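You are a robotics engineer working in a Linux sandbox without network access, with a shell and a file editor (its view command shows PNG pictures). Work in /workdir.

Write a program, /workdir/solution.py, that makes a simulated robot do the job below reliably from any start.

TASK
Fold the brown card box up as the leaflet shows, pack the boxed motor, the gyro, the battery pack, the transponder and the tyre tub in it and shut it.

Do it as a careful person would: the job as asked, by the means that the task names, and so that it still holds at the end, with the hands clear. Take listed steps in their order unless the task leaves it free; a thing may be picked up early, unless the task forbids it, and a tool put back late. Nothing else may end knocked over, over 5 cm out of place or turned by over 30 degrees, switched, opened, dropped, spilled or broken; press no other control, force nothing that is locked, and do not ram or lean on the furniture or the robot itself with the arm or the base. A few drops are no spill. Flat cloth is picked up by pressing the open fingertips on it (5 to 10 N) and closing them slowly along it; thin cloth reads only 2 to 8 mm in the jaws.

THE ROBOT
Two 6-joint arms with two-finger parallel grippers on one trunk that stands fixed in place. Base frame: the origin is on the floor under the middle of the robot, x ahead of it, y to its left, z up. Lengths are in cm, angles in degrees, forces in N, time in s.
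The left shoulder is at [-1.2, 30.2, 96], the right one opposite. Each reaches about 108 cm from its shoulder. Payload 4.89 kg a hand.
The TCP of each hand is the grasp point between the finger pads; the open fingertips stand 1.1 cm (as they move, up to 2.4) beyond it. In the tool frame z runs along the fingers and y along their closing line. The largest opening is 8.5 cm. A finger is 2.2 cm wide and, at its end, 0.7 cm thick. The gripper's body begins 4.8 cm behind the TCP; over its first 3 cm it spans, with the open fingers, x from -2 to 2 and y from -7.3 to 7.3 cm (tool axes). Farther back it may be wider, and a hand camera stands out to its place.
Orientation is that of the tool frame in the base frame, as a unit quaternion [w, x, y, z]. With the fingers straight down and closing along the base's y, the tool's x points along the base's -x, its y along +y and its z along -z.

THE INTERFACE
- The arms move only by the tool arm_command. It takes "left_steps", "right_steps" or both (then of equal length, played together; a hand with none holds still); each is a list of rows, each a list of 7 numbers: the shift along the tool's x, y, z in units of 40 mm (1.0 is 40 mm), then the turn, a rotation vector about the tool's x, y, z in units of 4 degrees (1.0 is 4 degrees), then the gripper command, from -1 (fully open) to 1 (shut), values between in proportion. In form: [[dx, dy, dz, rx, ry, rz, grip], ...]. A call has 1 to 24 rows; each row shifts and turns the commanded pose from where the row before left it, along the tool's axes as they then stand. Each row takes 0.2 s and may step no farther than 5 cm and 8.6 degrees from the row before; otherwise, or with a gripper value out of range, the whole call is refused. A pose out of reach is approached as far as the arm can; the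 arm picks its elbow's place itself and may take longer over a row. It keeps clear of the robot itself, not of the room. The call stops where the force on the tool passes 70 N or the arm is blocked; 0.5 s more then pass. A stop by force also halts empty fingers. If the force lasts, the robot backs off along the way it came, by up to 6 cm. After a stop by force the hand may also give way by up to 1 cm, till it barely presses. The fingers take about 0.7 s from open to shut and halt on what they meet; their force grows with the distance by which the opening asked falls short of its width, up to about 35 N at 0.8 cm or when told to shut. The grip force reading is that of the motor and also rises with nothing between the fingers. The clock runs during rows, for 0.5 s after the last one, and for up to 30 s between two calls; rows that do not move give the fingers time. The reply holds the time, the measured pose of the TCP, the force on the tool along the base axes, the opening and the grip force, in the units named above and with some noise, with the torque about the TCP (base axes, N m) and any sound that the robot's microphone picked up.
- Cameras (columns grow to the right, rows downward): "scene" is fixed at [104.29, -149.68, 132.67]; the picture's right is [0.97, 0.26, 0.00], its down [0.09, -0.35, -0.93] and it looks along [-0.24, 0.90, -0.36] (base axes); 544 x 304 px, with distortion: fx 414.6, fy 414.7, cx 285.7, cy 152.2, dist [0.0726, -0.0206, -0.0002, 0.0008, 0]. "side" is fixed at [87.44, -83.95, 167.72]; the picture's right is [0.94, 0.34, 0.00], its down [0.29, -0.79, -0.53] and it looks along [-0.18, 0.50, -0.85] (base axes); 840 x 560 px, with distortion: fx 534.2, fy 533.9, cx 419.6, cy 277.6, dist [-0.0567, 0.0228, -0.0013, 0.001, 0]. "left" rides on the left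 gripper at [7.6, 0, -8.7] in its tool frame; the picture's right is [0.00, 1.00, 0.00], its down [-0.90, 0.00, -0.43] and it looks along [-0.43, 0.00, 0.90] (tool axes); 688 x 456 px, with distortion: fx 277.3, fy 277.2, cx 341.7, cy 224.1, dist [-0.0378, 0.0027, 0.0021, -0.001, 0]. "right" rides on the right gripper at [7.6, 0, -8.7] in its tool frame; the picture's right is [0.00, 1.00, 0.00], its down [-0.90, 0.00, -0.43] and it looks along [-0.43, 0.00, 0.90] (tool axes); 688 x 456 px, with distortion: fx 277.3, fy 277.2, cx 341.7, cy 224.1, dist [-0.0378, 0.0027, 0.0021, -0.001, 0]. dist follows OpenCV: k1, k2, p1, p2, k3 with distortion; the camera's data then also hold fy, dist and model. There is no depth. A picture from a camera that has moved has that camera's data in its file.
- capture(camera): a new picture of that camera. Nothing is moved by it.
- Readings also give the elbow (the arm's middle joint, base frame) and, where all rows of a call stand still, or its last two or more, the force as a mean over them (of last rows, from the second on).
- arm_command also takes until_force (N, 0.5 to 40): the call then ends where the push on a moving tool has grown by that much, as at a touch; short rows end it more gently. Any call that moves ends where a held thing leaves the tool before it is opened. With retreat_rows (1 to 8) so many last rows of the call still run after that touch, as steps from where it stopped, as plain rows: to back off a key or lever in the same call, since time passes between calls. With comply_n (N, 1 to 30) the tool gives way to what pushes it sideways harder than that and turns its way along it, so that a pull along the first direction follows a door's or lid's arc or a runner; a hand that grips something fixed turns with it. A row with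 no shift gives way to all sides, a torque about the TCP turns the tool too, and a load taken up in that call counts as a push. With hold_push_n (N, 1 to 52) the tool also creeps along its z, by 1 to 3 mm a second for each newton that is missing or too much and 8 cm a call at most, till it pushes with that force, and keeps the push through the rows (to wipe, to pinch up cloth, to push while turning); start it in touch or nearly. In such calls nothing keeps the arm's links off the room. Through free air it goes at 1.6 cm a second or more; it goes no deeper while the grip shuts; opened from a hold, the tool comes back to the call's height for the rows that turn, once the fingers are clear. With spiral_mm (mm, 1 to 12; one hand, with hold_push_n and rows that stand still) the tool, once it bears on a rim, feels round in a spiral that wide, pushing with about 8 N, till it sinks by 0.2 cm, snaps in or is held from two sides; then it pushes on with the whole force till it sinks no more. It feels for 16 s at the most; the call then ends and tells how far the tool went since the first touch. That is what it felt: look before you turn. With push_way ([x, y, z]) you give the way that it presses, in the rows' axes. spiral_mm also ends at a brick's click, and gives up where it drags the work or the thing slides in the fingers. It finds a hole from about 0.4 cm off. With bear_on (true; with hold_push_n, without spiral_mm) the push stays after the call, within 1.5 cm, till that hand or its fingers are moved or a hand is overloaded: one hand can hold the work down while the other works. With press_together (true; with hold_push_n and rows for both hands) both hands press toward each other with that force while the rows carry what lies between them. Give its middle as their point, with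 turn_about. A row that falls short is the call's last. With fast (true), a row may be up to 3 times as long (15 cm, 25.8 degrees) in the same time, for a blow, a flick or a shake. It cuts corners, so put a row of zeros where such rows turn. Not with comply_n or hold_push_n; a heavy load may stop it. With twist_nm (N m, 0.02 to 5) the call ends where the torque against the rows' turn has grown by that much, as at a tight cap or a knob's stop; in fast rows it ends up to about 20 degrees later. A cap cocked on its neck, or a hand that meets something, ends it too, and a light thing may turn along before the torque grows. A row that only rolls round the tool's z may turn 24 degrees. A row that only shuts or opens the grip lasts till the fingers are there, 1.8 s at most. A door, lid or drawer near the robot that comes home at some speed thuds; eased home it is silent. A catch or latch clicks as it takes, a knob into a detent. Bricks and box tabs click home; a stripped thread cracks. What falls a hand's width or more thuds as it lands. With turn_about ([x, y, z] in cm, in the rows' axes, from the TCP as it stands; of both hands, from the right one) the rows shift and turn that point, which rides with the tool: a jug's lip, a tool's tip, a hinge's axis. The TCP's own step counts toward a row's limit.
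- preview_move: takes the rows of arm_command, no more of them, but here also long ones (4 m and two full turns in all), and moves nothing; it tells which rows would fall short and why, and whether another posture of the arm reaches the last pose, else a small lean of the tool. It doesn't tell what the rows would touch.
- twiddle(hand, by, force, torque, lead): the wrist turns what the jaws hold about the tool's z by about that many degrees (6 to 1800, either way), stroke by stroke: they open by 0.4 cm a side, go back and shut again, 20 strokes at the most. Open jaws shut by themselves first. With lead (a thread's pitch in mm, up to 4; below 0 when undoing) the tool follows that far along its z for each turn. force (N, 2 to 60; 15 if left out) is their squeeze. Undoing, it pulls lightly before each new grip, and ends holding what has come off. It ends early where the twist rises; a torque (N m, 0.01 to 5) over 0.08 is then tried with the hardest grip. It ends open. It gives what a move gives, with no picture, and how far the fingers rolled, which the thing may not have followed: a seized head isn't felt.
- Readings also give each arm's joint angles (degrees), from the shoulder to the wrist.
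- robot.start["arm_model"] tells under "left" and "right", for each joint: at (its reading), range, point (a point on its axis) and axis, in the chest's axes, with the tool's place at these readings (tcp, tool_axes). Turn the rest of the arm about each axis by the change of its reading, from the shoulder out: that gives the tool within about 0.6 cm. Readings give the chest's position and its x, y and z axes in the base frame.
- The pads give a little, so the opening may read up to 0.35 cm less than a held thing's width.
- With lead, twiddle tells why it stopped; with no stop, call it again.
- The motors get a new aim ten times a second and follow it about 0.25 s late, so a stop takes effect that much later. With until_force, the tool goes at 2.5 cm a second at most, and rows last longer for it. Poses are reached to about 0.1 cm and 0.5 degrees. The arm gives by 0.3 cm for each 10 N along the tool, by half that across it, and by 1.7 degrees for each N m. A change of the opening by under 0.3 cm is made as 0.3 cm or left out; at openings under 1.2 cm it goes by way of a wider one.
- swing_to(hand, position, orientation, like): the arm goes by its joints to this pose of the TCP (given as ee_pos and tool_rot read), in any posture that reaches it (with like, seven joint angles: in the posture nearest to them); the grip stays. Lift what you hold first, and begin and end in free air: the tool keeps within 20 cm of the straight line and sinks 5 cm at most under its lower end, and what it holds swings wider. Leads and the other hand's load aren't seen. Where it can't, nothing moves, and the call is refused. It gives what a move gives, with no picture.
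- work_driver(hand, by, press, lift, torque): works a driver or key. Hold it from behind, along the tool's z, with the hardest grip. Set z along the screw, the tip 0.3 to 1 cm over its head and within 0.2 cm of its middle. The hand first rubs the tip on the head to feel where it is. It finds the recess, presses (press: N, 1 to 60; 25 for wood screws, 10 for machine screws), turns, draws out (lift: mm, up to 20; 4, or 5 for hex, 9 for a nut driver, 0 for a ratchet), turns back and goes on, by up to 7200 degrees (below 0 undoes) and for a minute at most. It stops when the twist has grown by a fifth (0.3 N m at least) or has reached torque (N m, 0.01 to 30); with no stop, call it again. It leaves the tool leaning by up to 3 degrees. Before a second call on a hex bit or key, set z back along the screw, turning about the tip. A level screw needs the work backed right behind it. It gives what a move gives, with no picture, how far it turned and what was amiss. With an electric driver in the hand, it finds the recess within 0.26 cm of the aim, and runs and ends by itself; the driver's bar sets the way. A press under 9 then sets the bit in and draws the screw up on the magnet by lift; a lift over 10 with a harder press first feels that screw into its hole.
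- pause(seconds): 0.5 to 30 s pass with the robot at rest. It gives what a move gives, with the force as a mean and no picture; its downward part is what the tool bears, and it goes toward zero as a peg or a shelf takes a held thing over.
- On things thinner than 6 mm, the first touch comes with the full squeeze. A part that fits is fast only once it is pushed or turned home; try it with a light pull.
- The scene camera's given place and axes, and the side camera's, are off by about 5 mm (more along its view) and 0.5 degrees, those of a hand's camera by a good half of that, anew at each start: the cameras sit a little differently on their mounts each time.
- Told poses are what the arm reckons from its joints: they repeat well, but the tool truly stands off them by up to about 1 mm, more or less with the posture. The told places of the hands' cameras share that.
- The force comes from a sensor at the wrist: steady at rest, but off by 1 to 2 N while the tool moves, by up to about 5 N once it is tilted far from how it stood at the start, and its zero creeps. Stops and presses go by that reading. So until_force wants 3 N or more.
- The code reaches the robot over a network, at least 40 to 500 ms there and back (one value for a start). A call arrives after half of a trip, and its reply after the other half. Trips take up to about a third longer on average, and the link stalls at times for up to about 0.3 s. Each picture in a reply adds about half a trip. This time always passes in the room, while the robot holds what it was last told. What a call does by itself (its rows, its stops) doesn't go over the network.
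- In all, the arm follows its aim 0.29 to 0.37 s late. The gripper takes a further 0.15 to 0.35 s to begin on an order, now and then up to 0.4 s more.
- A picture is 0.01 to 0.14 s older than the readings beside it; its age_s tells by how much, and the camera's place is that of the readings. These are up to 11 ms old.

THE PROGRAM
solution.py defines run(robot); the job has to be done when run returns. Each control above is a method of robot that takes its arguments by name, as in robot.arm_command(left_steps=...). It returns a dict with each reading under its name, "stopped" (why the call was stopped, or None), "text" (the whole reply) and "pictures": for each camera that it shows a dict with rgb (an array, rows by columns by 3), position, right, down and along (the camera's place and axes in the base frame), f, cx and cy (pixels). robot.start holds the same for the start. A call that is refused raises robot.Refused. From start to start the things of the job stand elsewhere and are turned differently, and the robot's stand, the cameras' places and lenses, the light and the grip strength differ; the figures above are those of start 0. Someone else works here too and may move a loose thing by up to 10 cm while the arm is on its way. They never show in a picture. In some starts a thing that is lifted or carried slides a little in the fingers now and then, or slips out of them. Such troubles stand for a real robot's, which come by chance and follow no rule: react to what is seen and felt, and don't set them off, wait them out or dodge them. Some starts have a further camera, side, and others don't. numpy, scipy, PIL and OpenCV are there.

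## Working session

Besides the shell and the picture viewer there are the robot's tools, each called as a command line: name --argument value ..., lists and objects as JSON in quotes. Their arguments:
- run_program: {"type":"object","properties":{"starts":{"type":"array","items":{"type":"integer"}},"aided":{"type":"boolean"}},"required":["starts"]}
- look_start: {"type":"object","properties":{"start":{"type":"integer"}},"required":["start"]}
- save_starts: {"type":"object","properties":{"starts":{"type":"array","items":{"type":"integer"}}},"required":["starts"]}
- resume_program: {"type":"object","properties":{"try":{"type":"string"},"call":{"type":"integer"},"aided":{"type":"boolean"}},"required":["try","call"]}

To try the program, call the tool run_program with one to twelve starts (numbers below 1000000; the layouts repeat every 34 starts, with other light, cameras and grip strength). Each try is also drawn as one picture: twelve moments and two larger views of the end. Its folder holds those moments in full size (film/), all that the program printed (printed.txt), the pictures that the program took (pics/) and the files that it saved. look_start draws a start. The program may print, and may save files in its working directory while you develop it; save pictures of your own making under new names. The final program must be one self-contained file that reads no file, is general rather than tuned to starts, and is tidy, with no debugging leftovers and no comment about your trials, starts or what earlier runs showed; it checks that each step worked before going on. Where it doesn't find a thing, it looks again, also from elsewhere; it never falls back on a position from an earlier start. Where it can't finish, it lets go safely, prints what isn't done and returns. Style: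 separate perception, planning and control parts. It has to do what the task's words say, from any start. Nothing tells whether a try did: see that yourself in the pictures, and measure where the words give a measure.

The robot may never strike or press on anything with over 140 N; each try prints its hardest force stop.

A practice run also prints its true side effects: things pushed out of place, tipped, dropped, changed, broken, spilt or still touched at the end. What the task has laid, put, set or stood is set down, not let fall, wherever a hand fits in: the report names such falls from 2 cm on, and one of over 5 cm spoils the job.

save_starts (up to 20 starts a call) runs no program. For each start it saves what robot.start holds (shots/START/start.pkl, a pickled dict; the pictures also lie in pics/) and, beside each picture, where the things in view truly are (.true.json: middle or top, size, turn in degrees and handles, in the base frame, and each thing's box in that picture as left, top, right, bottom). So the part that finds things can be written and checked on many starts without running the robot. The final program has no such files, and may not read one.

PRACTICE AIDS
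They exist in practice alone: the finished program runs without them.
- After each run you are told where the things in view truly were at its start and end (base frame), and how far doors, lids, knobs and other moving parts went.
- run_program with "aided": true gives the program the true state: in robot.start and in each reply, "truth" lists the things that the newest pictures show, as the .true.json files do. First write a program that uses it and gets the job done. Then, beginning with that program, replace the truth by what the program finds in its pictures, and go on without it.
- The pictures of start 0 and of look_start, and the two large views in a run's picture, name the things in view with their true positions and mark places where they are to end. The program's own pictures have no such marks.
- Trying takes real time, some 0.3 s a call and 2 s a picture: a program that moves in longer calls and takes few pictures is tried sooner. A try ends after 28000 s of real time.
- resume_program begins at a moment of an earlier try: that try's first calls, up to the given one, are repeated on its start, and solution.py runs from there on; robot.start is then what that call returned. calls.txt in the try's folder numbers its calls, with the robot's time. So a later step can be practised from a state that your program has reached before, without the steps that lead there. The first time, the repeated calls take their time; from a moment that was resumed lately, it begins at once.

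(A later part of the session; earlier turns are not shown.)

View /workdir/runs/086_start226/film.png

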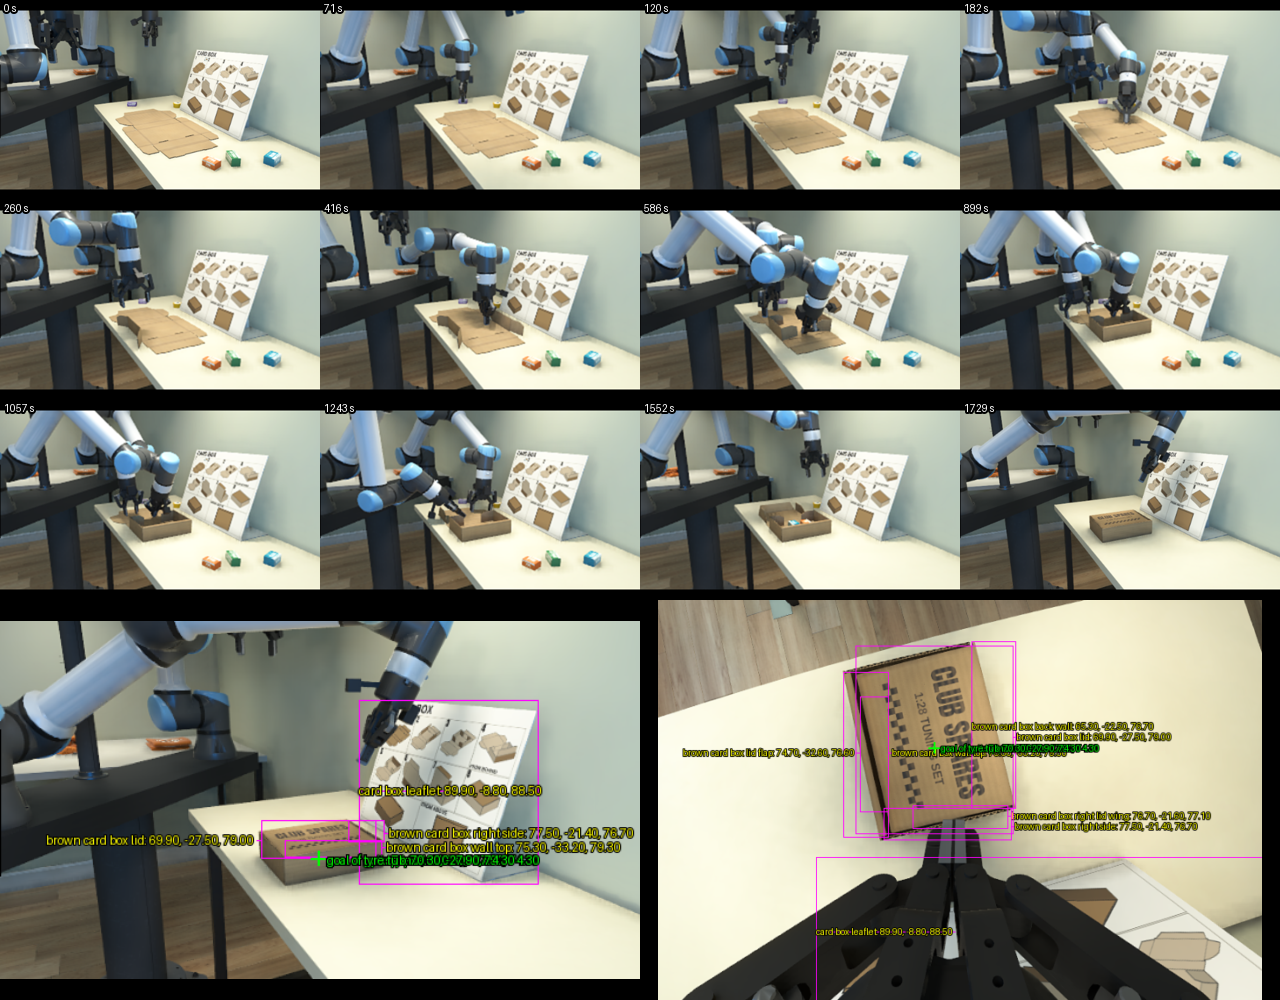

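```bash
cd /workdir; cp solution.py dev/solution_086.py; cat src/h_job.py
```

```text
# ======================================================================================
# The job
# ======================================================================================

TRIES = 8
WIDE_VIEWS = [(25, 22), (72, 22)]
CLOSE_VIEWS = [(86, 32), (14, 32), (86, 12), (14, 12), (50, 14)]


class Job:
    """Keeps what is known of the box and the parts, and takes the steps one by one."""

    def __init__(self, robot):
        self.arms = Arms(robot)
        self.first_pictures = [Picture(camera, shot) for camera, shot in robot.start["pictures"].items() if camera != "side"]
        self.hands = Hands(self.arms, find_room(self.first_pictures))
        self.mounts, self.warmths = {}, {}
        self.box, self.loose, self.offered, self.tidied = None, {}, set(), set()
        self.attempt, self.confirmations = 0, 0
        self.steps = [*FOLDING, *CLOSING]

    @property
    def room(self):
        return self.hands.room

    def loose_blocks(self, without=None):
        return [part.block(place) for part, place in self.loose.items() if part != without]

    def about(self, without=None):
        """The blocks that the box and the parts take up."""
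        return self.loose_blocks(without) + (self.box.blocks() + self.box.load_blocks(without) if self.box else [])

    def unpacked(self):
        return [part for part in PARTS if not self.box or part not in self.box.load]

    def place_of(self, part):
        return self.box.place @ self.box.load[part] if part in self.box.load else self.loose.get(part)

    def book(self, part, place, overhang=0.4):
        """Notes that the part is at this place: packed if it lies well inside the folded box, or else loose."""
        inside = np.linalg.inv(self.box.place) @ place
        self.box.load.pop(part, None)
        self.loose.pop(part, None)
        if self.box.is_locked and stowage_room(part, inside) > -overhang:
            self.box.load[part] = shifted(inside, (CARD - inside[2, 3]) * Z)
        else:
            self.loose[part] = shifted(place, (self.room.top - place[2, 3]) * Z)

    def left_undone(self):
        return ([step.title for step in self.steps if step in FOLDING] + [f"pack the {part.name}" for part in self.unpacked()]
                + [step.title for step in self.steps if step in CLOSING])

    def do_all(self):
        self.persist(self.settle_in)
        while self.steps[0] in FOLDING:
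            self.persist(self.fold)
        self.persist(lambda: self.make_room(self.steps))
        for _ in range(5 * len(PARTS)):
            if not self.persist(self.pack_next):
                break
        if self.unpacked():
            raise Trouble("the parts do not go into the box")
        while self.steps:
            self.persist(self.fold)

    def persist(self, action):
        """Does the action; after a mishap, draws back, looks the table over and tries again."""
        self.confirmations = 0
        for self.attempt in range(TRIES):
            try:
                if self.attempt or self.box is None:
                    self.survey()
                return action()
            except (Trouble, ValueError) as trouble:
                print(f"Mishap: {trouble}.")
                self.hands.withdraw()
        raise Trouble(f"no success in {TRIES} tries")

    # ---- looking -----------------------------------------------------------------------

    def look(self, camera):
        return Picture(camera, self.arms.look(camera), self.mounts.get(camera, np.eye(4)), self.warmths.get(camera))

    def view(self, target, distance, **options):
        """A list with a picture of the target from about this distance; empty if no camera gets there."""
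        blocks = self.about() + [block(self.room.table, (0, 0, 0), (Room.LENGTH, Room.DEPTH, 3))]
        hand = self.hands.go_to_view(target, distance, blocks, **options)
        return [self.look(hand)] if hand else []

    def view_box(self, distance=40.0, **options):
        dots = self.box.dots()
        return self.view((dots.min(0) + dots.max(0)) / 2, distance, **options)

    def survey(self):
        """Looks the table over for the leaflet, the box and the loose parts, and looks closer while one is missing."""
        table = self.room.table
        pictures = [picture for spot in WIDE_VIEWS for picture in self.view(carry(table, (*spot, 0)), 52, wide=table[:3, 0])]
        if self.box is None:
            self.hands.room = find_room(self.first_pictures + pictures)
        elif pictures:
            self.room.leaflet = find_leaflet(pictures, table)
        last, box, sought = self.box, None, list(PARTS) if self.unpacked() else []
        for spot in [*CLOSE_VIEWS, None]:
            box = box or find_box(pictures, self.room, self.box)
            if box and self.box is None:
                box, _ = calibrate([picture for picture in self.first_pictures if picture.camera in HANDS] + pictures,
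                                   self.room, box, self.mounts)
            if box:
                self.box = box
                sought = [part for part in sought if not self.sight(part, pictures, 1.0)]
            missing = [part.name for part in self.unpacked() if part in sought] if box else ["box"]
            if not missing:
                self.confirmations = self.confirmations + 1 if last and gap(last.place, box.place)[0] < 0.8 else 0
                return self.inspect() if self.box.load and self.steps[0] is RAISING else None
            if spot:
                pictures += self.view(carry(table, (*spot, 0)), 36)
        raise Trouble("cannot find the " + " and the ".join(missing))

    def inspect(self):
        """Takes a closer look at the open box and at what lies in it."""
        pictures = self.view(carry(self.box.place, 4 * Y), 30.0)
        self.box = track_box(pictures, self.room, self.box) or self.box
        for part in list(self.box.load):
            self.sight(part, pictures)

    def sight(self, part, pictures, tolerance=0.0):
        """Books the part where the pictures show it, unless that is within tolerance; returns whether they show it."""
        seen, known = find_part(pictures, self.room, self.box, part, part in self.offered), self.place_of(part)
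        if seen is not None and known is not None:
            seen = part.matched(seen, known)
        if seen is not None and (known is None or not is_near(seen, known, tolerance, 12 * tolerance)):
            self.book(part, seen)
        return seen is not None

    def locate(self, part, hand):
        """The part's place as this hand sees it, or else as it is seen from elsewhere."""
        if not (self.sight(part, [self.look(hand)])
                or self.sight(part, self.view(self.place_of(part)[:3, 3], 26.0, unlike=[self.arms.place(hand)]))):
            raise Trouble(f"the {part.name} is not in sight")
        return self.place_of(part)

    def check_place(self, hand):
        """A glance from where the hand is; it is overruled once two surveys running have found the box in its place."""
        if self.confirmations < 2 and has_moved(self.look(hand), self.room, self.box, self.loose_blocks()):
            raise Trouble("the box is not where it was")

    def check_fold(self, step, outcomes):
        """Sees where the box stands now, and that the panel rests where it should; with more looks if in doubt."""
        self.box, pictures, stands = self.box.folded(step.result), [], []
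        middle = (self.box.dots().mean(0) + carry(self.box.motions()[step.panel], PANELS[step.panel].dots).mean(0)) / 2
        for looks, distance in enumerate((35.0, 30.0, 32.0)[:step.looks + 1], 1):
            for picture in self.view(middle, distance, wide=self.box.place[:3, 1], unlike=stands):
                pictures.append(picture)
                stands.append(self.arms.place(picture.camera))
            seen = self.box.folded(fold_state(pictures, self.room, self.box, step.panel, outcomes))
            box = track_box(pictures, self.room, seen) or find_box(pictures, self.room, seen) or find_box(
                pictures, self.room, self.box)
            if box:
                self.box = self.box.at(box.place)
                seen = self.box.folded(fold_state(pictures, self.room, self.box, step.panel, outcomes))
                if step.is_done(seen.folds) and looks >= step.looks:
                    self.box = seen
                    return
        self.box = seen
        raise Trouble(f"the card has not stayed as it should on trying to {step.title}" if box else "the box is not in sight")

    # ---- making room -------------------------------------------------------------------

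    def settle_in(self):
        """Brings the blank to where it can be folded, and has each camera see it from two sides to learn its error."""
        self.make_room(self.steps)
        pictures = []
        for hand in HANDS:
            pictures += self.view_box(38.0, hands=[hand])
            pictures += self.view_box(27.0, hands=[hand], unlike=[self.arms.place(hand)])
        self.box, seen = calibrate(pictures, self.room, self.box, self.mounts)
        if not seen:
            raise Trouble("the box is not where it was")
        self.warmths = usual_warmths(pictures, self.room)

    def make_room(self, steps):
        """Slides the box to where the steps can be done, or as many as possible, and takes the parts out of the way."""
        plans = (plan_place(self.room, self.box, steps[:count]) for count in sorted({len(steps), max(1, len(steps) - 1), 1})[::-1])
        goal, taken = next(filter(None, plans), (None, None))
        if goal is None:
            raise Trouble(f"no place on the table leaves room to {steps[0].title}")
        for _ in range(6):
            if is_near(self.box.place, goal, 1.0, 2.5):
                break
            route = plan_route(self.room, self.box, goal)
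            slide = plan_slide(self.room, self.box, route)
            if slide is None:
                raise Trouble("no hand can slide the box")
            self.clear_away(joined(taken, slide.balls), card_balls(self.box, route))
            self.slide(slide)
        self.clear_away(taken, card_balls(self.box, [self.box.place]))

    def in_the_way(self, part, taken):
        return room_around(self.loose[part][:3, 3], taken)[0] < 0.3

    def clear_away(self, work, card):
        """Parks the parts that lie where the hands will work, or that the card would come up to."""
        for part, place in list(self.loose.items()):
            now, nearest = (room_around(place[:3, 3], (card[0][:count], card[1]))[0] for count in (1, None))
            if self.in_the_way(part, work) or nearest < min(now - 0.7, 1.0):
                goals = self.parking_places(part, place[:3, 3], joined(work, card))
                if not self.move_part(plan_transfers(self.room, part, place, goals, self.about(part), rough=True)):
                    raise Trouble(f"the {part.name} cannot be taken out of the way")

    def parking_places(self, part, near, taken):
        return parking_places(self.room, self.loose[part], near, taken, [place for each, place in self.loose.items() if each != part])

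    def slide(self, slide):
        hand, (_, *path, above) = slide.hand, slide.path
        self.hands.bring(hand, slide.path, self.about())
        self.check_place(hand)
        if self.box.is_locked:
            self.arms.follow(hand, path[:1], step=1.5)
            self.arms.grip(hand, 0.0)
            self.arms.follow(hand, [point.opened(0.0) for point in path], step=1.0, angle=3, wait=2)
            self.arms.grip(hand, above.width)
        else:
            self.hands.drag(hand, path, SLIDE_FORCE, step=1.5)
        self.arms.follow(hand, [above], step=2.5)
        self.box = self.box.at(shifted(self.box.place, (path[-1].place - path[0].place)[:3, 3]))
        box = find_box(self.view_box(), self.room, self.box)
        if box is None:
            raise Trouble("the box is not seen after it was slid")
        self.box = box

    # ---- folding -----------------------------------------------------------------------

    def take_up(self, step):
        """Holds the card down, and brings the other hand to the start of the step's path."""
        team = plan_step(self.room, self.box, step)
        if team is None or any(self.in_the_way(part, team.balls) for part in self.loose):
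            self.make_room(self.steps)
            team = plan_step(self.room, self.box, step)
        if team is None:
            raise Trouble(f"the hands have no room to {step.title}")
        holder, hold = other(team.hand), team.hold.moved(self.box.place)
        opening = placed(step.path[:2], self.box.place, team.rolled)
        self.hands.bring(holder, [hold.shifted(HOLD_APPROACH * Z), hold], self.about())
        self.check_place(holder)
        self.hands.take_hold(holder, hold, HOLD_FORCES[step.held])
        if not self.hands.try_travel(team.hand, opening[0], self.about()):
            raise Trouble(f"the {team.hand} arm has no free way")
        self.check_place(team.hand)
        self.arms.follow(team.hand, opening, step=2.5, wait=2)
        self.arms.settle(team.hand)
        return team

    def fold(self):
        step = self.steps[0]
        raised = self.box.folds.get(step.panel, 0)
        work = step.again if step.again and raised > 35 else step
        team, place, outcomes = self.take_up(work), self.box.place, step.outcomes
        try:
            if work.crease and raised < 12:
                place, stayed = self.hands.lift_edge(team.hand, work.crease, place, team.rolled, work.press, self.attempt)
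                if work.pinch and not stayed:
                    raise Trouble("the edge slipped off the finger")
            stroke = placed(work.stroke if work.crease else work.stroke[2:], place, team.rolled)
            self.arms.follow(team.hand, stroke, step=work.pace, angle=3, wait=2)
            pinch, rocking = (placed(path, place, team.rolled) for path in (work.pinch, rocking_stroke()))
            if pinch and self.hands.pinch_home(team.hand, pinch, rocking):
                outcomes = [step.result]
            if team.together:
                self.hands.work_together({hand: placed(path, place) for hand, path in team.together.items()})
        except Trouble as trouble:
            print(f"Mishap: {trouble}.")
            self.hands.withdraw()
        self.check_fold(step, outcomes)
        self.steps.pop(0)

    # ---- packing -----------------------------------------------------------------------

    def move_part(self, transfers):
        """Does the first of the transfers for which the hand has a free way; returns whether there was one."""
        hitches = Counter()
        for transfer in transfers:
            if hitches[transfer.hand] < 3 and self.hands.reach(transfer.hand, transfer.approach() + transfer.carriage(), self.about()):
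                self.carry_out(transfer)
                return True
            hitches[transfer.hand] += 1
        return False

    def carry_out(self, transfer):
        part, hand = transfer.part, transfer.hand
        transfer = corrected(self.room, transfer, self.locate(part, hand), self.about(part))
        if transfer is None:
            raise Trouble(f"the {part.name} does not lie as it seemed to")
        self.hands.bring(hand, transfer.approach() + transfer.carriage(), self.about())
        if self.box.is_locked:
            self.offered.add(part)
        self.hands.transfer(transfer)
        self.book(part, transfer.goal)
        if part in self.box.load:
            self.check_place(hand)
        self.locate(part, hand)

    def packings(self, part, leeway):
        """Ways to put the part into the box, and then ways to bring it to where a hand can do that."""
        start, blocks = self.place_of(part), self.about(part)
        slots = slot_places(self.room, self.box, part, leeway)
        yield from plan_transfers(self.room, part, start, slots, blocks)
        if part in self.loose:
            stops = self.parking_places(part, (start + self.box.place)[:3, 3] / 2, card_balls(self.box, [self.box.place]))
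            yield from plan_fetchings(self.room, part, start, stops, slots, blocks)

    def draw_near(self, part):
        """Draws a part that the fingers cannot get round a little nearer; returns whether a hand could."""
        for _ in range(3):
            start = self.loose[part]
            hand, path = plan_drag(self.room, part, start, self.about(part)) or (None, None)
            if not hand or not self.hands.reach(hand, path, self.about()):
                return False
            if is_near(self.locate(part, hand), start, 0.4, 10.0):
                break
        self.hands.bring(hand, path, self.about())
        self.arms.follow(hand, path[:2], step=1.5)
        self.hands.drag(hand, path[2:-1], DRAG_FORCE, step=0.5)
        self.arms.follow(hand, path[-1:], step=1.5, wait=2)
        self.locate(part, hand)
        return True

    def pack_next(self):
        """Takes a part toward a slot in the box, the nearest first and the round one last; returns whether one was left."""
        parts = sorted(self.loose, key=lambda part: (part.is_round, gap(self.loose[part], self.box.place)[0]))
        if not parts:
            return False
        for part in [part for part, place in self.box.load.items() if off_slot(part, place) > 1.1 and part not in self.tidied]:
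            self.tidied.add(part)
            if self.move_part(self.packings(part, 0.8)):
                return True
        for part in parts:
            if any(self.move_part(self.packings(part, leeway)) for leeway in (0.8, np.inf)):
                return True
            self.book(part, self.loose[part], overhang=1.6)
            if part in self.box.load or self.draw_near(part):
                return True
        raise Trouble(f"no hand can take the {parts[0].name}")


def run(robot):
    job = Job(robot)
    try:
        job.do_all()
        print("The box is folded, packed and shut.")
    except Trouble as trouble:
        print(f"Stopped: {trouble}. Not done: {'; '.join(job.left_undone())}.")
    finally:
        job.hands.withdraw()
```

```bash
cd /workdir; ls tmp | head -50; ls runs/086_start226; cat src/e_strokes.py
```

```text
a.png
all.py
b.png
b.txt
blank.npy
both.txt
col.py
e.py
f0.txt
f1.txt
f2.txt
fake1.txt
geo.py
hm.npy
hm.py
hm2.py
hs.pkl
leaf.py
m.png
m1.png
m2.png
p1.py
pd.pkl
pk0.pkl
pk1.pkl
pk10.pkl
pk11.pkl
pk12.pkl
pk13.pkl
pk14.pkl
pk15.pkl
pk16.pkl
pk17.pkl
pk18.pkl
pk19.pkl
pk2.pkl
pk20.pkl
pk21.pkl
pk22.pkl
pk23.pkl
pk24.pkl
pk25.pkl
pk27.pkl
pk29.pkl
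pk3.pkl
pk30.pkl
pk31.pkl
pk32.pkl
pk33.pkl
pk4.pkl
calls.txt
film
film.png
pics
printed.txt
solution.py
# ======================================================================================
# Planning: the strokes that fold the card, in the box's frame
# ======================================================================================

RAMP = 6.0
ROW_TIME, SETTING_TIME = 0.2, 2.6
FREE_HEIGHT = 10.0


def dwell(point, seconds=0.8):
    """The hand stays at the point till the fingers have followed, or a crease has taken its set."""
    return [point] * round(seconds / ROW_TIME)


class Crease:
    """The upright plane across a crease, with coordinates (out from the crease, up from the table)."""

    def __init__(self, name, length):
        self.origin, self.outward, self.length = PANELS[name].hinge * (1, 1, 0), PANELS[name].outward, length

    def face(self, angle, radius):
        """The point of the panel's outer face at this radius."""
        return np.array([radius * cos(angle) + CREASE_HEIGHT * sin(angle),
                         CREASE_HEIGHT * (1 - cos(angle)) + radius * sin(angle)])

    def pad(self, point, lean=RAMP, width=OPEN, finger=1):
        """The end of the outer (1) or inner (-1) finger's pad at a point, with the hand leaning outward."""
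        return fingertip_at(self.origin + point[0] * self.outward + point[1] * Z,
                            -Z * cos(lean) - self.outward * sin(lean), self.outward, width, finger)

    def shut_fingers(self, point, lean):
        """The middle of the shut fingers' end at a point, with their flat side toward the crease."""
        return fingertip_at(self.origin + point[0] * self.outward + point[1] * Z,
                            -Z * cos(lean) - self.outward * sin(lean), np.cross(self.outward, Z), 0.0)

    def lift(self, bite=0.4, to=52.0):
        """The pad, pressed on the edge that lies on the table, takes it up by friction; then it leaves the edge."""
        angles = np.linspace(0, to, 9)[1:]
        return ([self.pad(self.face(angle, self.length - depth)) for angle, depth in zip(angles, [bite] + [0.5] * 7)],
                [self.pad(self.face(angle, self.length + 0.9)) for angle in (to - 10, to / 2)])

    def behind(self, angle, lean=RAMP, width=OPEN, ahead=0.2, overlap=1.4):
        """The pad lies behind the raised panel: at first on its edge, then with its end on the face."""
        if angle >= 90 - lean:
            return self.pad(self.face(angle, self.length - overlap), lean, width)
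        point = self.face(angle, self.length) - overlap * np.array([sin(lean), cos(lean)]) - (ahead, 0)
        return self.pad((point[0], max(point[1], 0.25 + 0.8 * sin(lean))), lean, width)

    def push_over(self, to):
        """The pad pushes the raised panel over and lets it spring back."""
        def behind(angle):
            return self.behind(angle, width=np.interp(angle, (90, 120), (OPEN, 4.0)))

        over = [behind(angle) for angle in np.linspace(10, to, int(to / 8))]
        back = [behind(angle) for angle in np.linspace(to, 60, 6)[1:]]
        clear = self.pad(self.face(55, self.length + 1.0))
        return [self.behind(10, ahead=-0.8), *over, *dwell(over[-1], SETTING_TIME), *back, clear, clear.shifted(6 * Z)]


def ear_stroke(side, end, to=163.0):
    """One finger backs the side while the other sweeps the ear round and pinches it to the side."""
    sign, way = SIDES[side], ENDS[end]
    reach, height = 3.8, 3.2
    apex = np.array([sign * (SIDE_X + 0.25), way * EAR_Y, height])

    def jaws(angle, off=0.0, wider=0.0):
        half = (180 - angle) / 2
        inside = -sign * X * sin(half) - way * Y * cos(half)
        depth = reach * cos(half) - PAD_HALF_WIDTH - CREASE_HEIGHT * sin(half) - off
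        return fingertip_at(apex + depth * inside, -Z, np.cross(Z, inside),
                            min(OPEN, 2 * reach * sin(half) + CARD * cos(half) + wider))

    start = jaws(0, off=3.4)
    sweep = [jaws(angle) for angle in np.linspace(0, to, 17)]
    back = [jaws(angle) for angle in (135, 110)] + [jaws(90, off=0.6, wider=2.5)]
    rise = (FREE_HEIGHT - height) * Z
    return [start.shifted(rise), start, *sweep, *dwell(sweep[-1], SETTING_TIME), *back, back[-1].shifted(rise)]


FRONT_CREASE = Crease("front", TOP_Y - WALL_Y + CREASE_HEIGHT)


def roll_over_stroke(start=10.0):
    """One finger stands the front wall up, and the other turns the inner wall down over the ears."""
    wall = TOP_Y - WALL_Y

    def jaws(roll):
        outer = FRONT_CREASE.face(90, wall - np.interp(roll, (90, 160), (1.2, 4.1)))
        crease = (CREASE_HEIGHT + wall) * Y[:2] + (INNER_Y - TOP_Y) * heading(90 + min(roll, 90))[:2]
        inner = crease + FRONT_CREASE.face(90 + roll, np.interp(roll, (110, 150), (3.7, 4.25))) - (0, CREASE_HEIGHT)
        span = inner - outer
        return FRONT_CREASE.pad(outer, bearing((-span[0], span[1])), np.linalg.norm(span))

    stand_up = [FRONT_CREASE.behind(angle, np.interp(angle, (40, 88), (30, 48)), overlap=1.2)
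                for angle in np.linspace(start, 88, 10)]
    return [FRONT_CREASE.behind(start, 30, ahead=-2.0), *stand_up, *(jaws(roll) for roll in (55, *range(70, 151, 10)))]


def pinch_stroke():
    """The pads reach down to the floor and draw the inner wall's edge along it till its tabs stand over their slots."""
    return [point for out, height, lean, width in (
        (0.25, 1.5, 0, 3.6), (0.25, 0.35, 0, 3.6), (0.15, 0.35, 0, 2.6), (0.2, 0.5, 4, 2.0),
        (0.3, 0.8, 7, 1.1), (0.3, 1.0, 4, 0.0), (0.2, 1.05, 0, 0.0))
        for point in dwell(FRONT_CREASE.pad((out, height), lean, width))]


def rocking_stroke():
    """Rocking the shut fingers walks the inner wall's edge on where their squeeze alone is too weak."""
    return [*dwell(FRONT_CREASE.pad((0.3, 1.05), 5, 0.0)), *dwell(FRONT_CREASE.pad((0.2, 1.05), -2, 0.0))]


BACK_CREASE = Crease("back", FLAP_Y - WALL_Y + CREASE_HEIGHT)
TUCKING_BACK = 84.0


def lid_point(back, lid, radius):
    """The point of the lid's outer face at this radius from its crease, in the plane of the back crease."""
    return (LID_Y - WALL_Y) * heading(back)[:2] + BACK_CREASE.face(back + lid, radius)


def on_lid(back, lid, radius, off=0.0):
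    """The open hand leans back, with the end of its upper finger on the lid."""
    angle = back + lid
    lean = np.interp(angle, (8, 36), (43, 50))
    off += FINGER_THICKNESS * max(0.0, sin(angle + lean))
    return BACK_CREASE.pad(lid_point(back, lid, radius) + off * heading(angle - 90)[:2], lean,
                           np.interp(angle, (16, 70), (0.0, OPEN)), finger=-1)


def astride_lid(back, slope):
    """One finger backs the back wall while the other bears on the lid; slope is how far the lid has turned in all."""
    behind = BACK_CREASE.face(back, WALL_HEIGHT - 1.1)
    spans = np.array([lid_point(back, slope - back, radius) - behind for radius in np.linspace(6, 9, 31)])
    span = [np.interp(OPEN, np.linalg.norm(spans, axis=1), part) for part in spans.T]
    return BACK_CREASE.pad(behind, bearing((-span[0], span[1])))


def lower_lid_stroke():
    start = on_lid(8, 0, 12.8, off=0.6)
    rise = [on_lid(back, 4, np.interp(back, (56, 86), (12.6, 10.5))) for back in np.linspace(16, 86, 8)]
    over = [on_lid(90, lid, radius) for lid, radius in ((10, 9.9), (20, 8.8), (30, 7.7), (38, 7.6))]
    return [start.shifted(5 * Y + 9 * Z), start.shifted(3 * Y + 0.5 * Z), start, *rise, *over,
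            astride_lid(90, 136), astride_lid(90, 145)]


def flap_point(back, lid, flap, radius):
    """The point of the flap's outer face at this radius from its crease, in the plane of the back crease."""
    return ((LID_Y - WALL_Y) * heading(back) + (FLAP_Y - LID_Y) * heading(back + lid))[:2] + BACK_CREASE.face(
        back + lid + flap, radius)


def lid_lift_stroke(flap, to=55.0):
    """The fingers take the lid by its flap and lift it, a little taut, so that the back crease gives."""
    def holding(angle, width=0.0):
        slope = angle + flap - 0.2 * angle
        tip = (FLAP_Y - WALL_Y + min(0.12, angle / 30)) * heading(angle) + 1.8 * heading(slope)
        return fingertip_at(BACK_CREASE.origin + tip[0] * Y + (tip[1] + CREASE_HEIGHT) * Z,
                            -Y * cos(slope) - Z * sin(slope), Y, width)

    rest = sprung_back(to)
    return [holding(0, 4.0).drawn_back(5.0).shifted(4 * Z), holding(0, 4.0).drawn_back(4.0), holding(0, 4.0),
            *dwell(holding(0)), *(holding(angle) for angle in np.linspace(0, to, 8)), holding((to + rest) / 2),
            holding(rest), *dwell(holding(rest, 4.0)), holding(rest, 4.0).drawn_back(6.0)]


def on_flap(slope, flap, radius, lean, off=0.0):
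    """The shut fingers, leaning forward, with their inner edge on the flap's outer face."""
    edge = flap_point(TUCKING_BACK, slope - TUCKING_BACK, flap, radius) + off * heading(slope + flap - 90)[:2]
    return FRONT_CREASE.shut_fingers(np.array([-2 * WALL_Y - edge[0], edge[1]]) + PAD_HALF_WIDTH * heading(-lean)[:2], lean)


def on_front_wall(lean):
    return FRONT_CREASE.shut_fingers((0.1, 5.5), lean)


def tuck_strokes(lean):
    """The paths of the hand that lowers the lid and, in step, of that which leaves the front wall to tuck the flap in."""
    hold, back = on_front_wall(lean), TUCKING_BACK
    ready, tucked = on_flap(156, 42, 3.3, lean, off=1.3), on_flap(167, 105, 2.1, lean)
    waiting, away = ready.shifted(-2.5 * Y), tucked.shifted(3 * Z - 5 * Y)
    shares = np.linspace(0.25, 1, 4)
    rows = [(90, 145, hold.shifted(0.6 * Z)), (90, 145, hold.shifted(Z - 5 * Y)), (90, 145, waiting),
            (88, 150, waiting), (back, 157, waiting), (back, 157, ready)]
    rows += [(back, 157, on_flap(156, flap, radius, lean))
             for flap, radius in zip(np.linspace(53, 107, 6), np.linspace(3.3, 2.8, 6))]
    rows += [(back, 157 + 12 * share, on_flap(156 + 11 * share, 107 - 2 * share, 2.8 - 0.7 * share, lean)) for share in shares]
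    rows += [(back + 3 * share, 169 + 6 * share, tucked.shifted(-2.5 * share ** 2 * Y)) for share in shares]
    rows += [(87, 175, away), (89, 178, away), (90, 183, away), (90, 183, away)]
    leave = [astride_lid(90, 181).shifted(0.6 * Y + up * Z) for up in (0.6, 6)]
    return [astride_lid(*row[:2]) for row in rows] + leave, [row[2] for row in rows] + [away] * 2


@dataclass(eq=False)
class Step:
    """A step of the leaflet: one hand holds a panel down while the other folds another with the stroke.

    passes are folds that the card goes through on the way, result those at which it should come to rest, and
    outcomes all at which it may. With a crease, the panel is first lifted off the table by its edge, under a
    push of press. pinch is a stroke that follows till the tabs lock, and again the step to take after a half success.
    looks is how many pictures it takes to be sure of the result.
    """
    title: str
    panel: str
    stroke: list
    passes: list
    result: dict
    outcomes: list = None
    tolerance: float = 13.0
    held: str = "floor"
    crease: Crease = None
    press: float = 9.0
    wide: float = 0.8
    pace: float = 0.6
    pinch: list = ()
    again: "Step" = None
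    looks: int = 1

    def __post_init__(self):
        self.outcomes = self.outcomes or [{self.panel: angle} for angle in range(-34 if "ear" in self.panel else 0, 114, 2)]

    @cached_property
    def path(self):
        if not self.crease:
            return [*self.stroke, *self.pinch]
        return [*(self.crease.pad((self.crease.length + self.wide, height)) for height in (FREE_HEIGHT, 0.7)),
                *itertools.chain(*self.crease.lift()), *self.stroke, *self.pinch]

    def is_done(self, folds):
        return all(abs(folds[name] - angle) < self.tolerance for name, angle in self.result.items() if name in folds)


def edge_fold(title, name, length, to, result, **options):
    crease = Crease(name, length)
    passes = [{name: angle} for angle in (0, 90, min(to, 155))]
    return Step(title, name, crease.push_over(to), passes, result, crease=crease, **options)


def side_step(side):
    def folds(angle):
        return {side: angle, **{f"{side} {end} ear": np.interp(angle, (66, 80), (0, -29)) for end in ENDS}}

    return edge_fold(f"fold the {side} side up", side, SIDE_EDGE - SIDE_X, 166, folds(84),
                     outcomes=[folds(angle) for angle in range(0, 100, 2)])


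def ear_step(side, end):
    ear = f"{side} {end} ear"
    passes = [{side: 88, ear: angle} for angle in (0, 90, 130, 163)]
    return Step(f"turn the {ear} in", ear, ear_stroke(side, end), passes, {ear: 93}, pace=0.5)


def locking_step():
    def folds(*rows):
        return [dict(zip(("front", "top", "inner"), row)) for row in rows]

    locked, = folds((90, 83, 96))
    outcomes = folds(*((front, top, 0) for front in range(0, 90, 11) for top in (15, 48, 81)),
                     *((87, 97, inner) for inner in (10, 25, 40, 55)), (25, 40, 70), (50, 70, 55))
    again = roll_over_stroke(35)
    step = Step("roll the front wall over the ears", "front", [again[0].shifted(FREE_HEIGHT * Z), *again],
                folds((50, 81, 0), (90, 80, 4), (90, 90, 50)), {**locked, **dict.fromkeys(SIDES, 90)},
                outcomes, pace=0.5, pinch=pinch_stroke())
    return replace(step, stroke=roll_over_stroke(), crease=FRONT_CREASE, press=10.0, wide=3.0, again=step)


FOLDING = [
    *(side_step(side) for side in SIDES),
    *(ear_step(side, end) for end in ENDS for side in SIDES),
    edge_fold("crease the top of the front wall", "top", INNER_END - TOP_Y, 156, {"top": 81}, press=6.0),
    locking_step(),
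    *(edge_fold(f"fold the {side} wing up", f"{side} wing", WING_EDGE - WING_X, 178, {f"{side} wing": 95}, held="lid")
      for side in SIDES),
    edge_fold("fold the flap up", "flap", FLAP_END - FLAP_Y, 108, {"flap": 55}, held="lid"),
]
RAISING = Step("raise the lid", "back", lid_lift_stroke(55), [{"back": angle} for angle in (0, 30, 55)], {"back": 16},
               tolerance=7.0, held="top", pace=1.2)
SHUT = {"back": 88, "lid": 94, "flap": 84}
LID_STATES = [
    *({"back": 87, "lid": lid, "flap": 89} for lid in range(70, 93, 2)),
    *({"back": back, "lid": lid, "flap": 55} for back in range(12, 44, 2) for lid in (0, 4, 8)),
    *({"back": back, "lid": lid, "flap": 55} for back in range(44, 55, 2) for lid in range(0, 57, 2)),
]
SHUTTING = Step("shut the box", "back", lower_lid_stroke(), [], SHUT, [SHUT, *LID_STATES],
                tolerance=7.5, held="top", pace=0.8, looks=2)
CLOSING = [RAISING, SHUTTING]
WALL_LEANS = (25, 15, 35)
HOLD_SPOTS = {"floor": list(itertools.product((-5, 0, 5), (-3.5, 0, 3.5))),
              "lid": list(itertools.product((-4, 0, 4), (16, 19, 22)))}
```

```bash
cd /workdir; cat src/g_control.py
```

```text
# ======================================================================================
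# Control
# ======================================================================================

MOST_ROWS = 24
HOLD_FORCES = {"floor": 30.0, "lid": 30.0, "top": 18.0}
SLIDE_FORCE, DRAG_FORCE = 15.0, 8.0
STIFFNESS = 23.0
BESIDE, RIM_HEIGHTS, FREE_OVERHANGS = 0.6, (0.03, 0.07, -0.02, -0.2), (2.0, 3.0, 1.0)
NARROWEST_PART, LOCKED_WALL = 1.4, 1.15


class OutOfReach(Trouble):
    """An arm has stopped short of a pose without meeting anything."""


class Arms:
    """Moves the arms along waypoints and keeps track of what they were told."""

    def __init__(self, robot):
        self.robot = robot
        self.readings, self.sounds = dict(robot.start), ""
        self.aim = {hand: Waypoint(self.place(hand), min(OPEN, self.width(hand))) for hand in HANDS}

    def place(self, hand):
        w, x, y, z = self.readings[f"{hand}_tool_rot"]
        return pose(self.readings[f"{hand}_ee_pos"], Rotation.from_quat([x, y, z, w]).as_matrix())

    def width(self, hand):
        return self.readings[f"{hand}_width"]

    def force(self, hand):
        return np.array(self.readings[f"{hand}_force"], float)

    def balls(self, hand):
        angles = self.readings[f"{hand}_joint angles"]
        return arm_balls(hand, np.array([[*angles[:2], *angles[3:]]], float), self.aim[hand].width)

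    def call(self, control, **arguments):
        try:
            reply = control(**arguments)
        except self.robot.Refused as refusal:
            raise Trouble(f"the robot refused: {refusal}") from refusal
        self.readings.update(reply)
        return reply

    def look(self, camera):
        return self.call(self.robot.capture, camera=camera)["pictures"][camera]

    @staticmethod
    def row(start, end):
        shift = start.place[:3, :3].T @ (end.place[:3, 3] - start.place[:3, 3]) / 4
        return [*map(float, shift), *map(float, turn_between(start.place, end.place) / 4),
                float(np.clip(1 - 2 * end.width / OPEN, -1, 1))]

    def move(self, paths, step=4.5, angle=8.0, wait=0, until=None):
        """The hands follow their paths in step, then wait so many rows; with until, returns whether they met something."""
        options = {"until_force": until} if until else {}
        paths = {hand: [*path, *path[-1:] * wait] for hand, path in paths.items()}
        while all(paths.values()):
            paths = dict(zip(paths, refined_together([[self.aim[hand], *path] for hand, path in paths.items()], step, angle)))
            rows = {f"{hand}_steps": [self.row(*leg) for leg in zip(path, path[1:MOST_ROWS + 1])] for hand, path in paths.items()}
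            reply = self.call(self.robot.arm_command, **rows, **options)
            self.sounds += " ".join(re.findall(r"heard: (.*)", reply["text"]))
            shortfalls = re.findall(r"short by ([\d.]+) cm and ([\d.]+) degrees", reply["text"])
            stopped, short = reply["stopped"] or "", any(float(by) > 0.4 or float(turned) > 3 for by, turned in shortfalls)
            last = min([len(*list(rows.values())[:1]), *map(int, re.findall(r"row (\d+)", stopped)[:1])])
            for hand, path in paths.items():
                self.aim[hand] = Waypoint(self.place(hand), path[last].width) if stopped or short else path[last]
            if stopped and len(paths) == 1:
                self.take_up_aim(other(*paths))
            if until and stopped and "left the tool" not in stopped:
                return True
            if stopped and "left the tool" not in stopped:
                raise Trouble(stopped)
            if short:
                raise OutOfReach("a pose was out of reach")
            paths = {hand: path[last + (not stopped):] for hand, path in paths.items()}
        return False

    def follow(self, hand, path, **options):
        return self.move({hand: path}, **options)

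    def take_up_aim(self, hand):
        """A stop makes both hands forget their aims; this gives the bystander its aim and its push back."""
        aim, self.aim[hand] = self.aim[hand], Waypoint(self.place(hand), self.aim[hand].width)
        if gap(aim.place, self.place(hand))[0] > 0.25:
            self.follow(hand, [aim], step=0.6, wait=1)

    def settle(self, hand):
        """In free air: takes out what the hand stands off its aim, and returns the force that it reads."""
        aim = self.aim[hand]
        self.aim[hand] = Waypoint(self.place(hand), aim.width)
        self.follow(hand, [aim], wait=2)
        return self.force(hand)

    def grip(self, hand, width, wait=3):
        self.follow(hand, [self.aim[hand].opened(width)], wait=wait)

    def press(self, hand, way, force, unloaded, most=1.8, friction=0.0):
        """Moves the aim along way till the hand pushes with this force, over what its friction on the table takes."""
        def missing():
            return force + np.dot(self.force(hand) - unloaded, way + friction * Z)

        moved = 0.0
        for _ in range(6):
            if abs(missing()) < 0.08 * force + 1:
                break
            further = min(missing() / STIFFNESS * (1.0 if missing() > 0 else 0.6), most - moved)
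            moved += further
            self.follow(hand, [self.aim[hand].shifted(further * way)], step=0.15, wait=3)
        return missing() < 0.4 * force


class Hands:
    """Brings the hands to their work without touching anything on the way."""

    def __init__(self, arms, room):
        self.arms, self.room = arms, room
        self.hold = None

    def try_travel(self, hand, goal, blocks):
        self.arms.aim[hand] = Waypoint(self.arms.place(hand), self.arms.aim[hand].width)
        path = plan_travel(self.room, hand, self.arms.aim[hand], goal, blocks, self.arms.balls(other(hand)))
        with suppress(OutOfReach):
            if path:
                self.arms.follow(hand, path, wait=2)
            return path is not None
        return False

    def make_way(self, hand, work, blocks):
        """Takes a hand that is not needed out of the space that the other will work in, if it can."""
        if self.hold and self.hold[0] == hand:
            self.let_go()
        places = rest_places(self.room, hand, self.arms.aim[hand], work, self.arms.balls(other(hand)))
        return any(self.try_travel(hand, place, blocks) for place in places)

    def reach(self, hand, path, blocks, keep_free=None):
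        """Brings the hand to the start of a path, with the other arm out of the way; returns whether it could."""
        if self.hold and self.hold[0] == hand:
            self.let_go()
        work = balls_at(hand, refined(path, 2.5, 12))
        if keep_free:
            work = joined(work, keep_free)
        if ball_clearance(self.arms.balls(other(hand)), work).min() < ENOUGH_ROOM + ARM_GAP:
            if not self.make_way(other(hand), work, blocks):
                return False
        if self.try_travel(hand, path[0], blocks):
            return True
        way = [self.arms.aim[hand], *(plan_travel(self.room, hand, self.arms.aim[hand], path[0], blocks) or [])]
        return (len(way) > 1 and self.make_way(other(hand), joined(work, balls_at(hand, way)), blocks)
                and self.try_travel(hand, path[0], blocks))

    def go_to_view(self, target, distance, blocks, hands=HANDS, wide=None, unlike=()):
        """Takes a camera to where it sees the target, from another side than the unlike views; returns its hand."""
        self.let_go()
        choices = []
        for hand in hands:
            bystander = self.arms.balls(other(hand))
            for cost, view in view_places(self.room, hand, self.arms.aim[hand], target, distance, blocks, wide, unlike)[:4]:
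                choices.append((cost + (ball_clearance(bystander, sight_balls(view, target))[0] < ENOUGH_ROOM), hand, view))
        for _, hand, view in sorted(choices, key=lambda choice: choice[0]):
            if self.reach(hand, [view], blocks, sight_balls(view, target)):
                return hand
        return None

    def bring(self, hand, path, blocks):
        if not self.reach(hand, path, blocks):
            raise Trouble(f"the {hand} arm has no free way")

    def bear_down(self, hand, point, force):
        """Comes down from above the point and presses on it."""
        self.arms.follow(hand, [point.shifted(0.8 * Z)], step=2.5, wait=2)
        unloaded = self.arms.settle(hand)
        self.arms.follow(hand, [point.shifted(-0.6 * force / STIFFNESS * Z)], step=0.4, wait=3)
        if not self.arms.press(hand, -Z, force, unloaded):
            raise Trouble(f"the {hand} hand meets nothing to press on")

    def drag(self, hand, path, force, step):
        """Presses on the path's first point, and keeps the pressure on to its end."""
        self.bear_down(hand, path[0], force)
        depth = (self.arms.aim[hand].place - path[0].place)[2, 3]
        self.arms.follow(hand, [point.shifted(depth * Z) for point in path], step=step, angle=6, wait=2)

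    def take_hold(self, hand, point, force):
        self.hold = (hand, point)
        self.bear_down(hand, point, force)

    def ease_off(self, hand, point):
        """Lifts a pressing hand to the point; the jerk of a finger that comes unstuck may stop it once."""
        try:
            self.arms.follow(hand, [point], step=0.5, wait=2)
        except Trouble:
            self.arms.follow(hand, [point], step=0.5, wait=2)

    def let_go(self):
        if self.hold:
            (hand, point), self.hold = self.hold, None
            self.ease_off(hand, point.shifted(0.5 * Z))
            with suppress(Trouble):
                self.arms.follow(hand, [point.shifted(HOLD_APPROACH * Z)], step=2.5)

    def feel_level(self, hand, point, unloaded):
        """Comes down on the point; returns how much higher than that the hand finds a surface, or None."""
        for depth in (0.25, 0.45):
            self.arms.follow(hand, [point.shifted(-depth * Z)], step=0.3, wait=3)
            push = (self.arms.force(hand) - unloaded)[2]
            if push > 1.8:
                return (self.arms.place(hand) - point.place)[2, 3] + push / 80
        return None

    def meet_edge(self, hand, edge, outward, push, unloaded):
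        """Moves the finger in till it bears on something; returns how far outside the expected edge that is."""
        self.arms.follow(hand, [self.arms.aim[hand].shifted(-0.3 * outward)], step=0.15, wait=3)
        if not self.arms.press(hand, -outward, push, unloaded, most=1.5, friction=0.4):
            raise Trouble("the finger does not meet the card's edge")
        return np.dot((self.arms.place(hand) - edge.place)[:3, 3], outward)

    def bear_on_edge(self, hand, edge, outward, push, unloaded, attempt):
        """Brings the finger to bear on the flat card's edge: from the table or, beyond its rim, about level with it."""
        def go(*spots):
            self.arms.follow(hand, [edge.shifted(out * outward + up * Z) for out, up in spots], step=0.4, wait=2)

        overhang = -self.room.inside(edge.place[:3, 3] + OPEN / 2 * outward)
        is_free = overhang > FREE_OVERHANGS[attempt % len(FREE_OVERHANGS)]
        level = None if is_free else self.feel_level(hand, edge.shifted(BESIDE * outward), unloaded)
        go((BESIDE, -0.3 if level is None else level - 0.15))
        out = self.meet_edge(hand, edge, outward, push, unloaded) - 0.45
        if is_free or (level is not None and (out < 0 or overhang < -2.5)):
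            return
        # What the finger has met may be the rim or the card; the level just behind it tells which.
        go((out + 0.85, -0.3 if level is None else level), (out + 0.85, 0.8), (out, 0.8))
        self.arms.settle(hand)
        level = max(self.feel_level(hand, edge.shifted(out * outward), unloaded) or 0.0, -0.1)
        if level < CARD / 2:
            go((out, level - 0.15))
        else:
            height = min(level - CARD, 0.1) + RIM_HEIGHTS[(attempt - int(overhang > 0.3)) % len(RIM_HEIGHTS)]
            go((out, 0.8), (out + 0.85, 0.8), (out + 0.85, height))
            self.arms.settle(hand)
        self.meet_edge(hand, edge, outward, push, unloaded)

    def lift_edge(self, hand, crease, place, rolled, push, attempt):
        """Lifts the flat panel by its edge; returns the box's place as it was felt, and whether the edge stayed on the pad."""
        outward, (edge,) = place[:3, :3] @ crease.outward, placed([crease.pad((crease.length, 0))], place, rolled)
        self.arms.follow(hand, [edge.shifted(BESIDE * outward + 0.8 * Z)], step=1.0, wait=2)
        unloaded = self.arms.settle(hand)
        self.bear_on_edge(hand, edge, outward, push, unloaded, attempt)
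        felt = (self.arms.aim[hand].place - edge.place)[:3, 3] + (self.arms.force(hand) - unloaded) / STIFFNESS
        place = shifted(place, np.dot(felt, outward) * outward)
        rise, leave = crease.lift(push / STIFFNESS)
        self.arms.follow(hand, placed(rise, place, rolled), step=0.3, wait=2)
        stayed = np.dot(self.arms.force(hand) - unloaded, outward) > 0.35 * push
        self.arms.follow(hand, placed(leave, place, rolled), step=1.0)
        return place, stayed

    def pinch_home(self, hand, path, rocking):
        """Pinches the rolled wall together, rocking while it sticks on the way; returns whether its tabs locked."""
        for _ in range(3):
            self.arms.sounds = ""
            self.arms.follow(hand, path, step=0.5, angle=3, wait=2)
            for _ in range(6):
                if "click" not in self.arms.sounds and self.arms.width(hand) > LOCKED_WALL:
                    self.arms.follow(hand, rocking, step=0.5, angle=3)
            thickness = self.arms.width(hand)
            self.arms.grip(hand, path[0].width)
            locked = "click" in self.arms.sounds or 2 * CARD < thickness < LOCKED_WALL
            if locked or not LOCKED_WALL < thickness < path[0].width - 0.5:
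                break
        if not locked:
            self.arms.grip(hand, OPEN)
        self.arms.follow(hand, [self.arms.aim[hand].shifted(FREE_HEIGHT * Z)], step=2.5, wait=2)
        return locked

    def work_together(self, paths):
        """The holding hand leaves its hold, and both go on along their paths in step unless the card resists."""
        (holder, _), self.hold = self.hold, None
        self.ease_off(holder, paths[holder][0])
        if self.arms.move(paths, step=0.35, angle=2, wait=2, until=16):
            raise Trouble("the card does not give way")

    def holds_part(self, hand):
        return self.arms.aim[hand].width == 0 and self.arms.width(hand) > NARROWEST_PART

    def take_part(self, transfer):
        hand, arms = transfer.hand, self.arms
        try:
            if arms.follow(hand, transfer.approach(), step=1.0, wait=1, until=7):
                raise Trouble(f"the fingers met something beside the {transfer.part.name}")
            arms.grip(hand, 0.0, wait=4)
            if not self.holds_part(hand) or arms.width(hand) > transfer.grasp.width + 0.8:
                raise Trouble(f"the fingers did not close on the {transfer.part.name}")
        except Trouble:
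            arms.grip(hand, transfer.approach()[0].width)
            arms.follow(hand, transfer.approach()[1::-1], step=1.5)
            raise

    def carry_part(self, hand, path):
        self.arms.follow(hand, [point.opened(0.0) for point in path], step=2.0, angle=6, wait=2)
        if not self.holds_part(hand):
            raise Trouble("the part slipped out of the fingers")

    def set_down(self, hand, point):
        """Lowers the part till it stands and lets go, unless it meets nothing, or something well above the point."""
        arms, point = self.arms, point.opened(0.0)
        stands = (arms.follow(hand, [point.shifted(0.9 * Z)], step=1.0, wait=2, until=6)
                  or arms.follow(hand, [point.shifted(-1.6 * Z)], step=0.15, wait=2, until=4))
        if not stands or (arms.place(hand) - point.place)[2, 3] > 1.4:
            raise Trouble("the part cannot be set down in its place")
        arms.grip(hand, arms.width(hand) + 1.0)
        arms.follow(hand, [arms.aim[hand].shifted(HOLD_APPROACH * Z)], step=1.5, wait=2)

    def transfer(self, transfer):
        """Takes a part to the transfer's goal, or puts it back if it cannot be set down there."""
        hand, (start, *way, goal) = transfer.hand, transfer.carriage()
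        self.take_part(transfer)
        try:
            self.carry_part(hand, way)
            self.set_down(hand, goal)
        except Trouble:
            if self.holds_part(hand):
                here = self.arms.aim[hand]
                self.carry_part(hand, [here.shifted((way[0].place - here.place)[2, 3] * Z), way[0]])
                self.set_down(hand, start)
            raise

    def withdraw(self):
        """Lets go of the card, and lifts both hands clear of the table as far as they can."""
        for hand in sorted(HANDS, key=lambda hand: bool(self.hold) and hand == self.hold[0]):
            with suppress(Trouble):
                if self.hold and hand == self.hold[0]:
                    self.let_go()
                else:
                    self.lift_clear(hand)

    def lift_clear(self, hand):
        """Sets down and lets go of whatever is between the fingers, and lifts the hand."""
        if self.holds_part(hand):
            here = self.arms.aim[hand]
            self.arms.follow(hand, [here.shifted((self.room.top - here.place[2, 3]) * Z)], step=0.4, until=5)
        if self.arms.width(hand) > self.arms.aim[hand].width + 0.15:
            self.arms.grip(hand, min(OPEN, self.arms.width(hand) + 1.5))
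        start = self.arms.aim[hand]
        rise = self.room.top + 1.5 * FREE_HEIGHT - start.place[2, 3]
        for by in (rise, rise / 2) if rise > 0 else ():
            path = [start.drawn_back(min(by, 2.0)), start.drawn_back(min(by, 2.0)).shifted(by * Z)]
            sweep = sweep_of(self.room, hand, path, slack=0.7)
            if sweep and sweep.room > min(0.0, self.room.clearance(self.arms.balls(hand))[0]):
                return self.arms.follow(hand, path, step=1.5)
```

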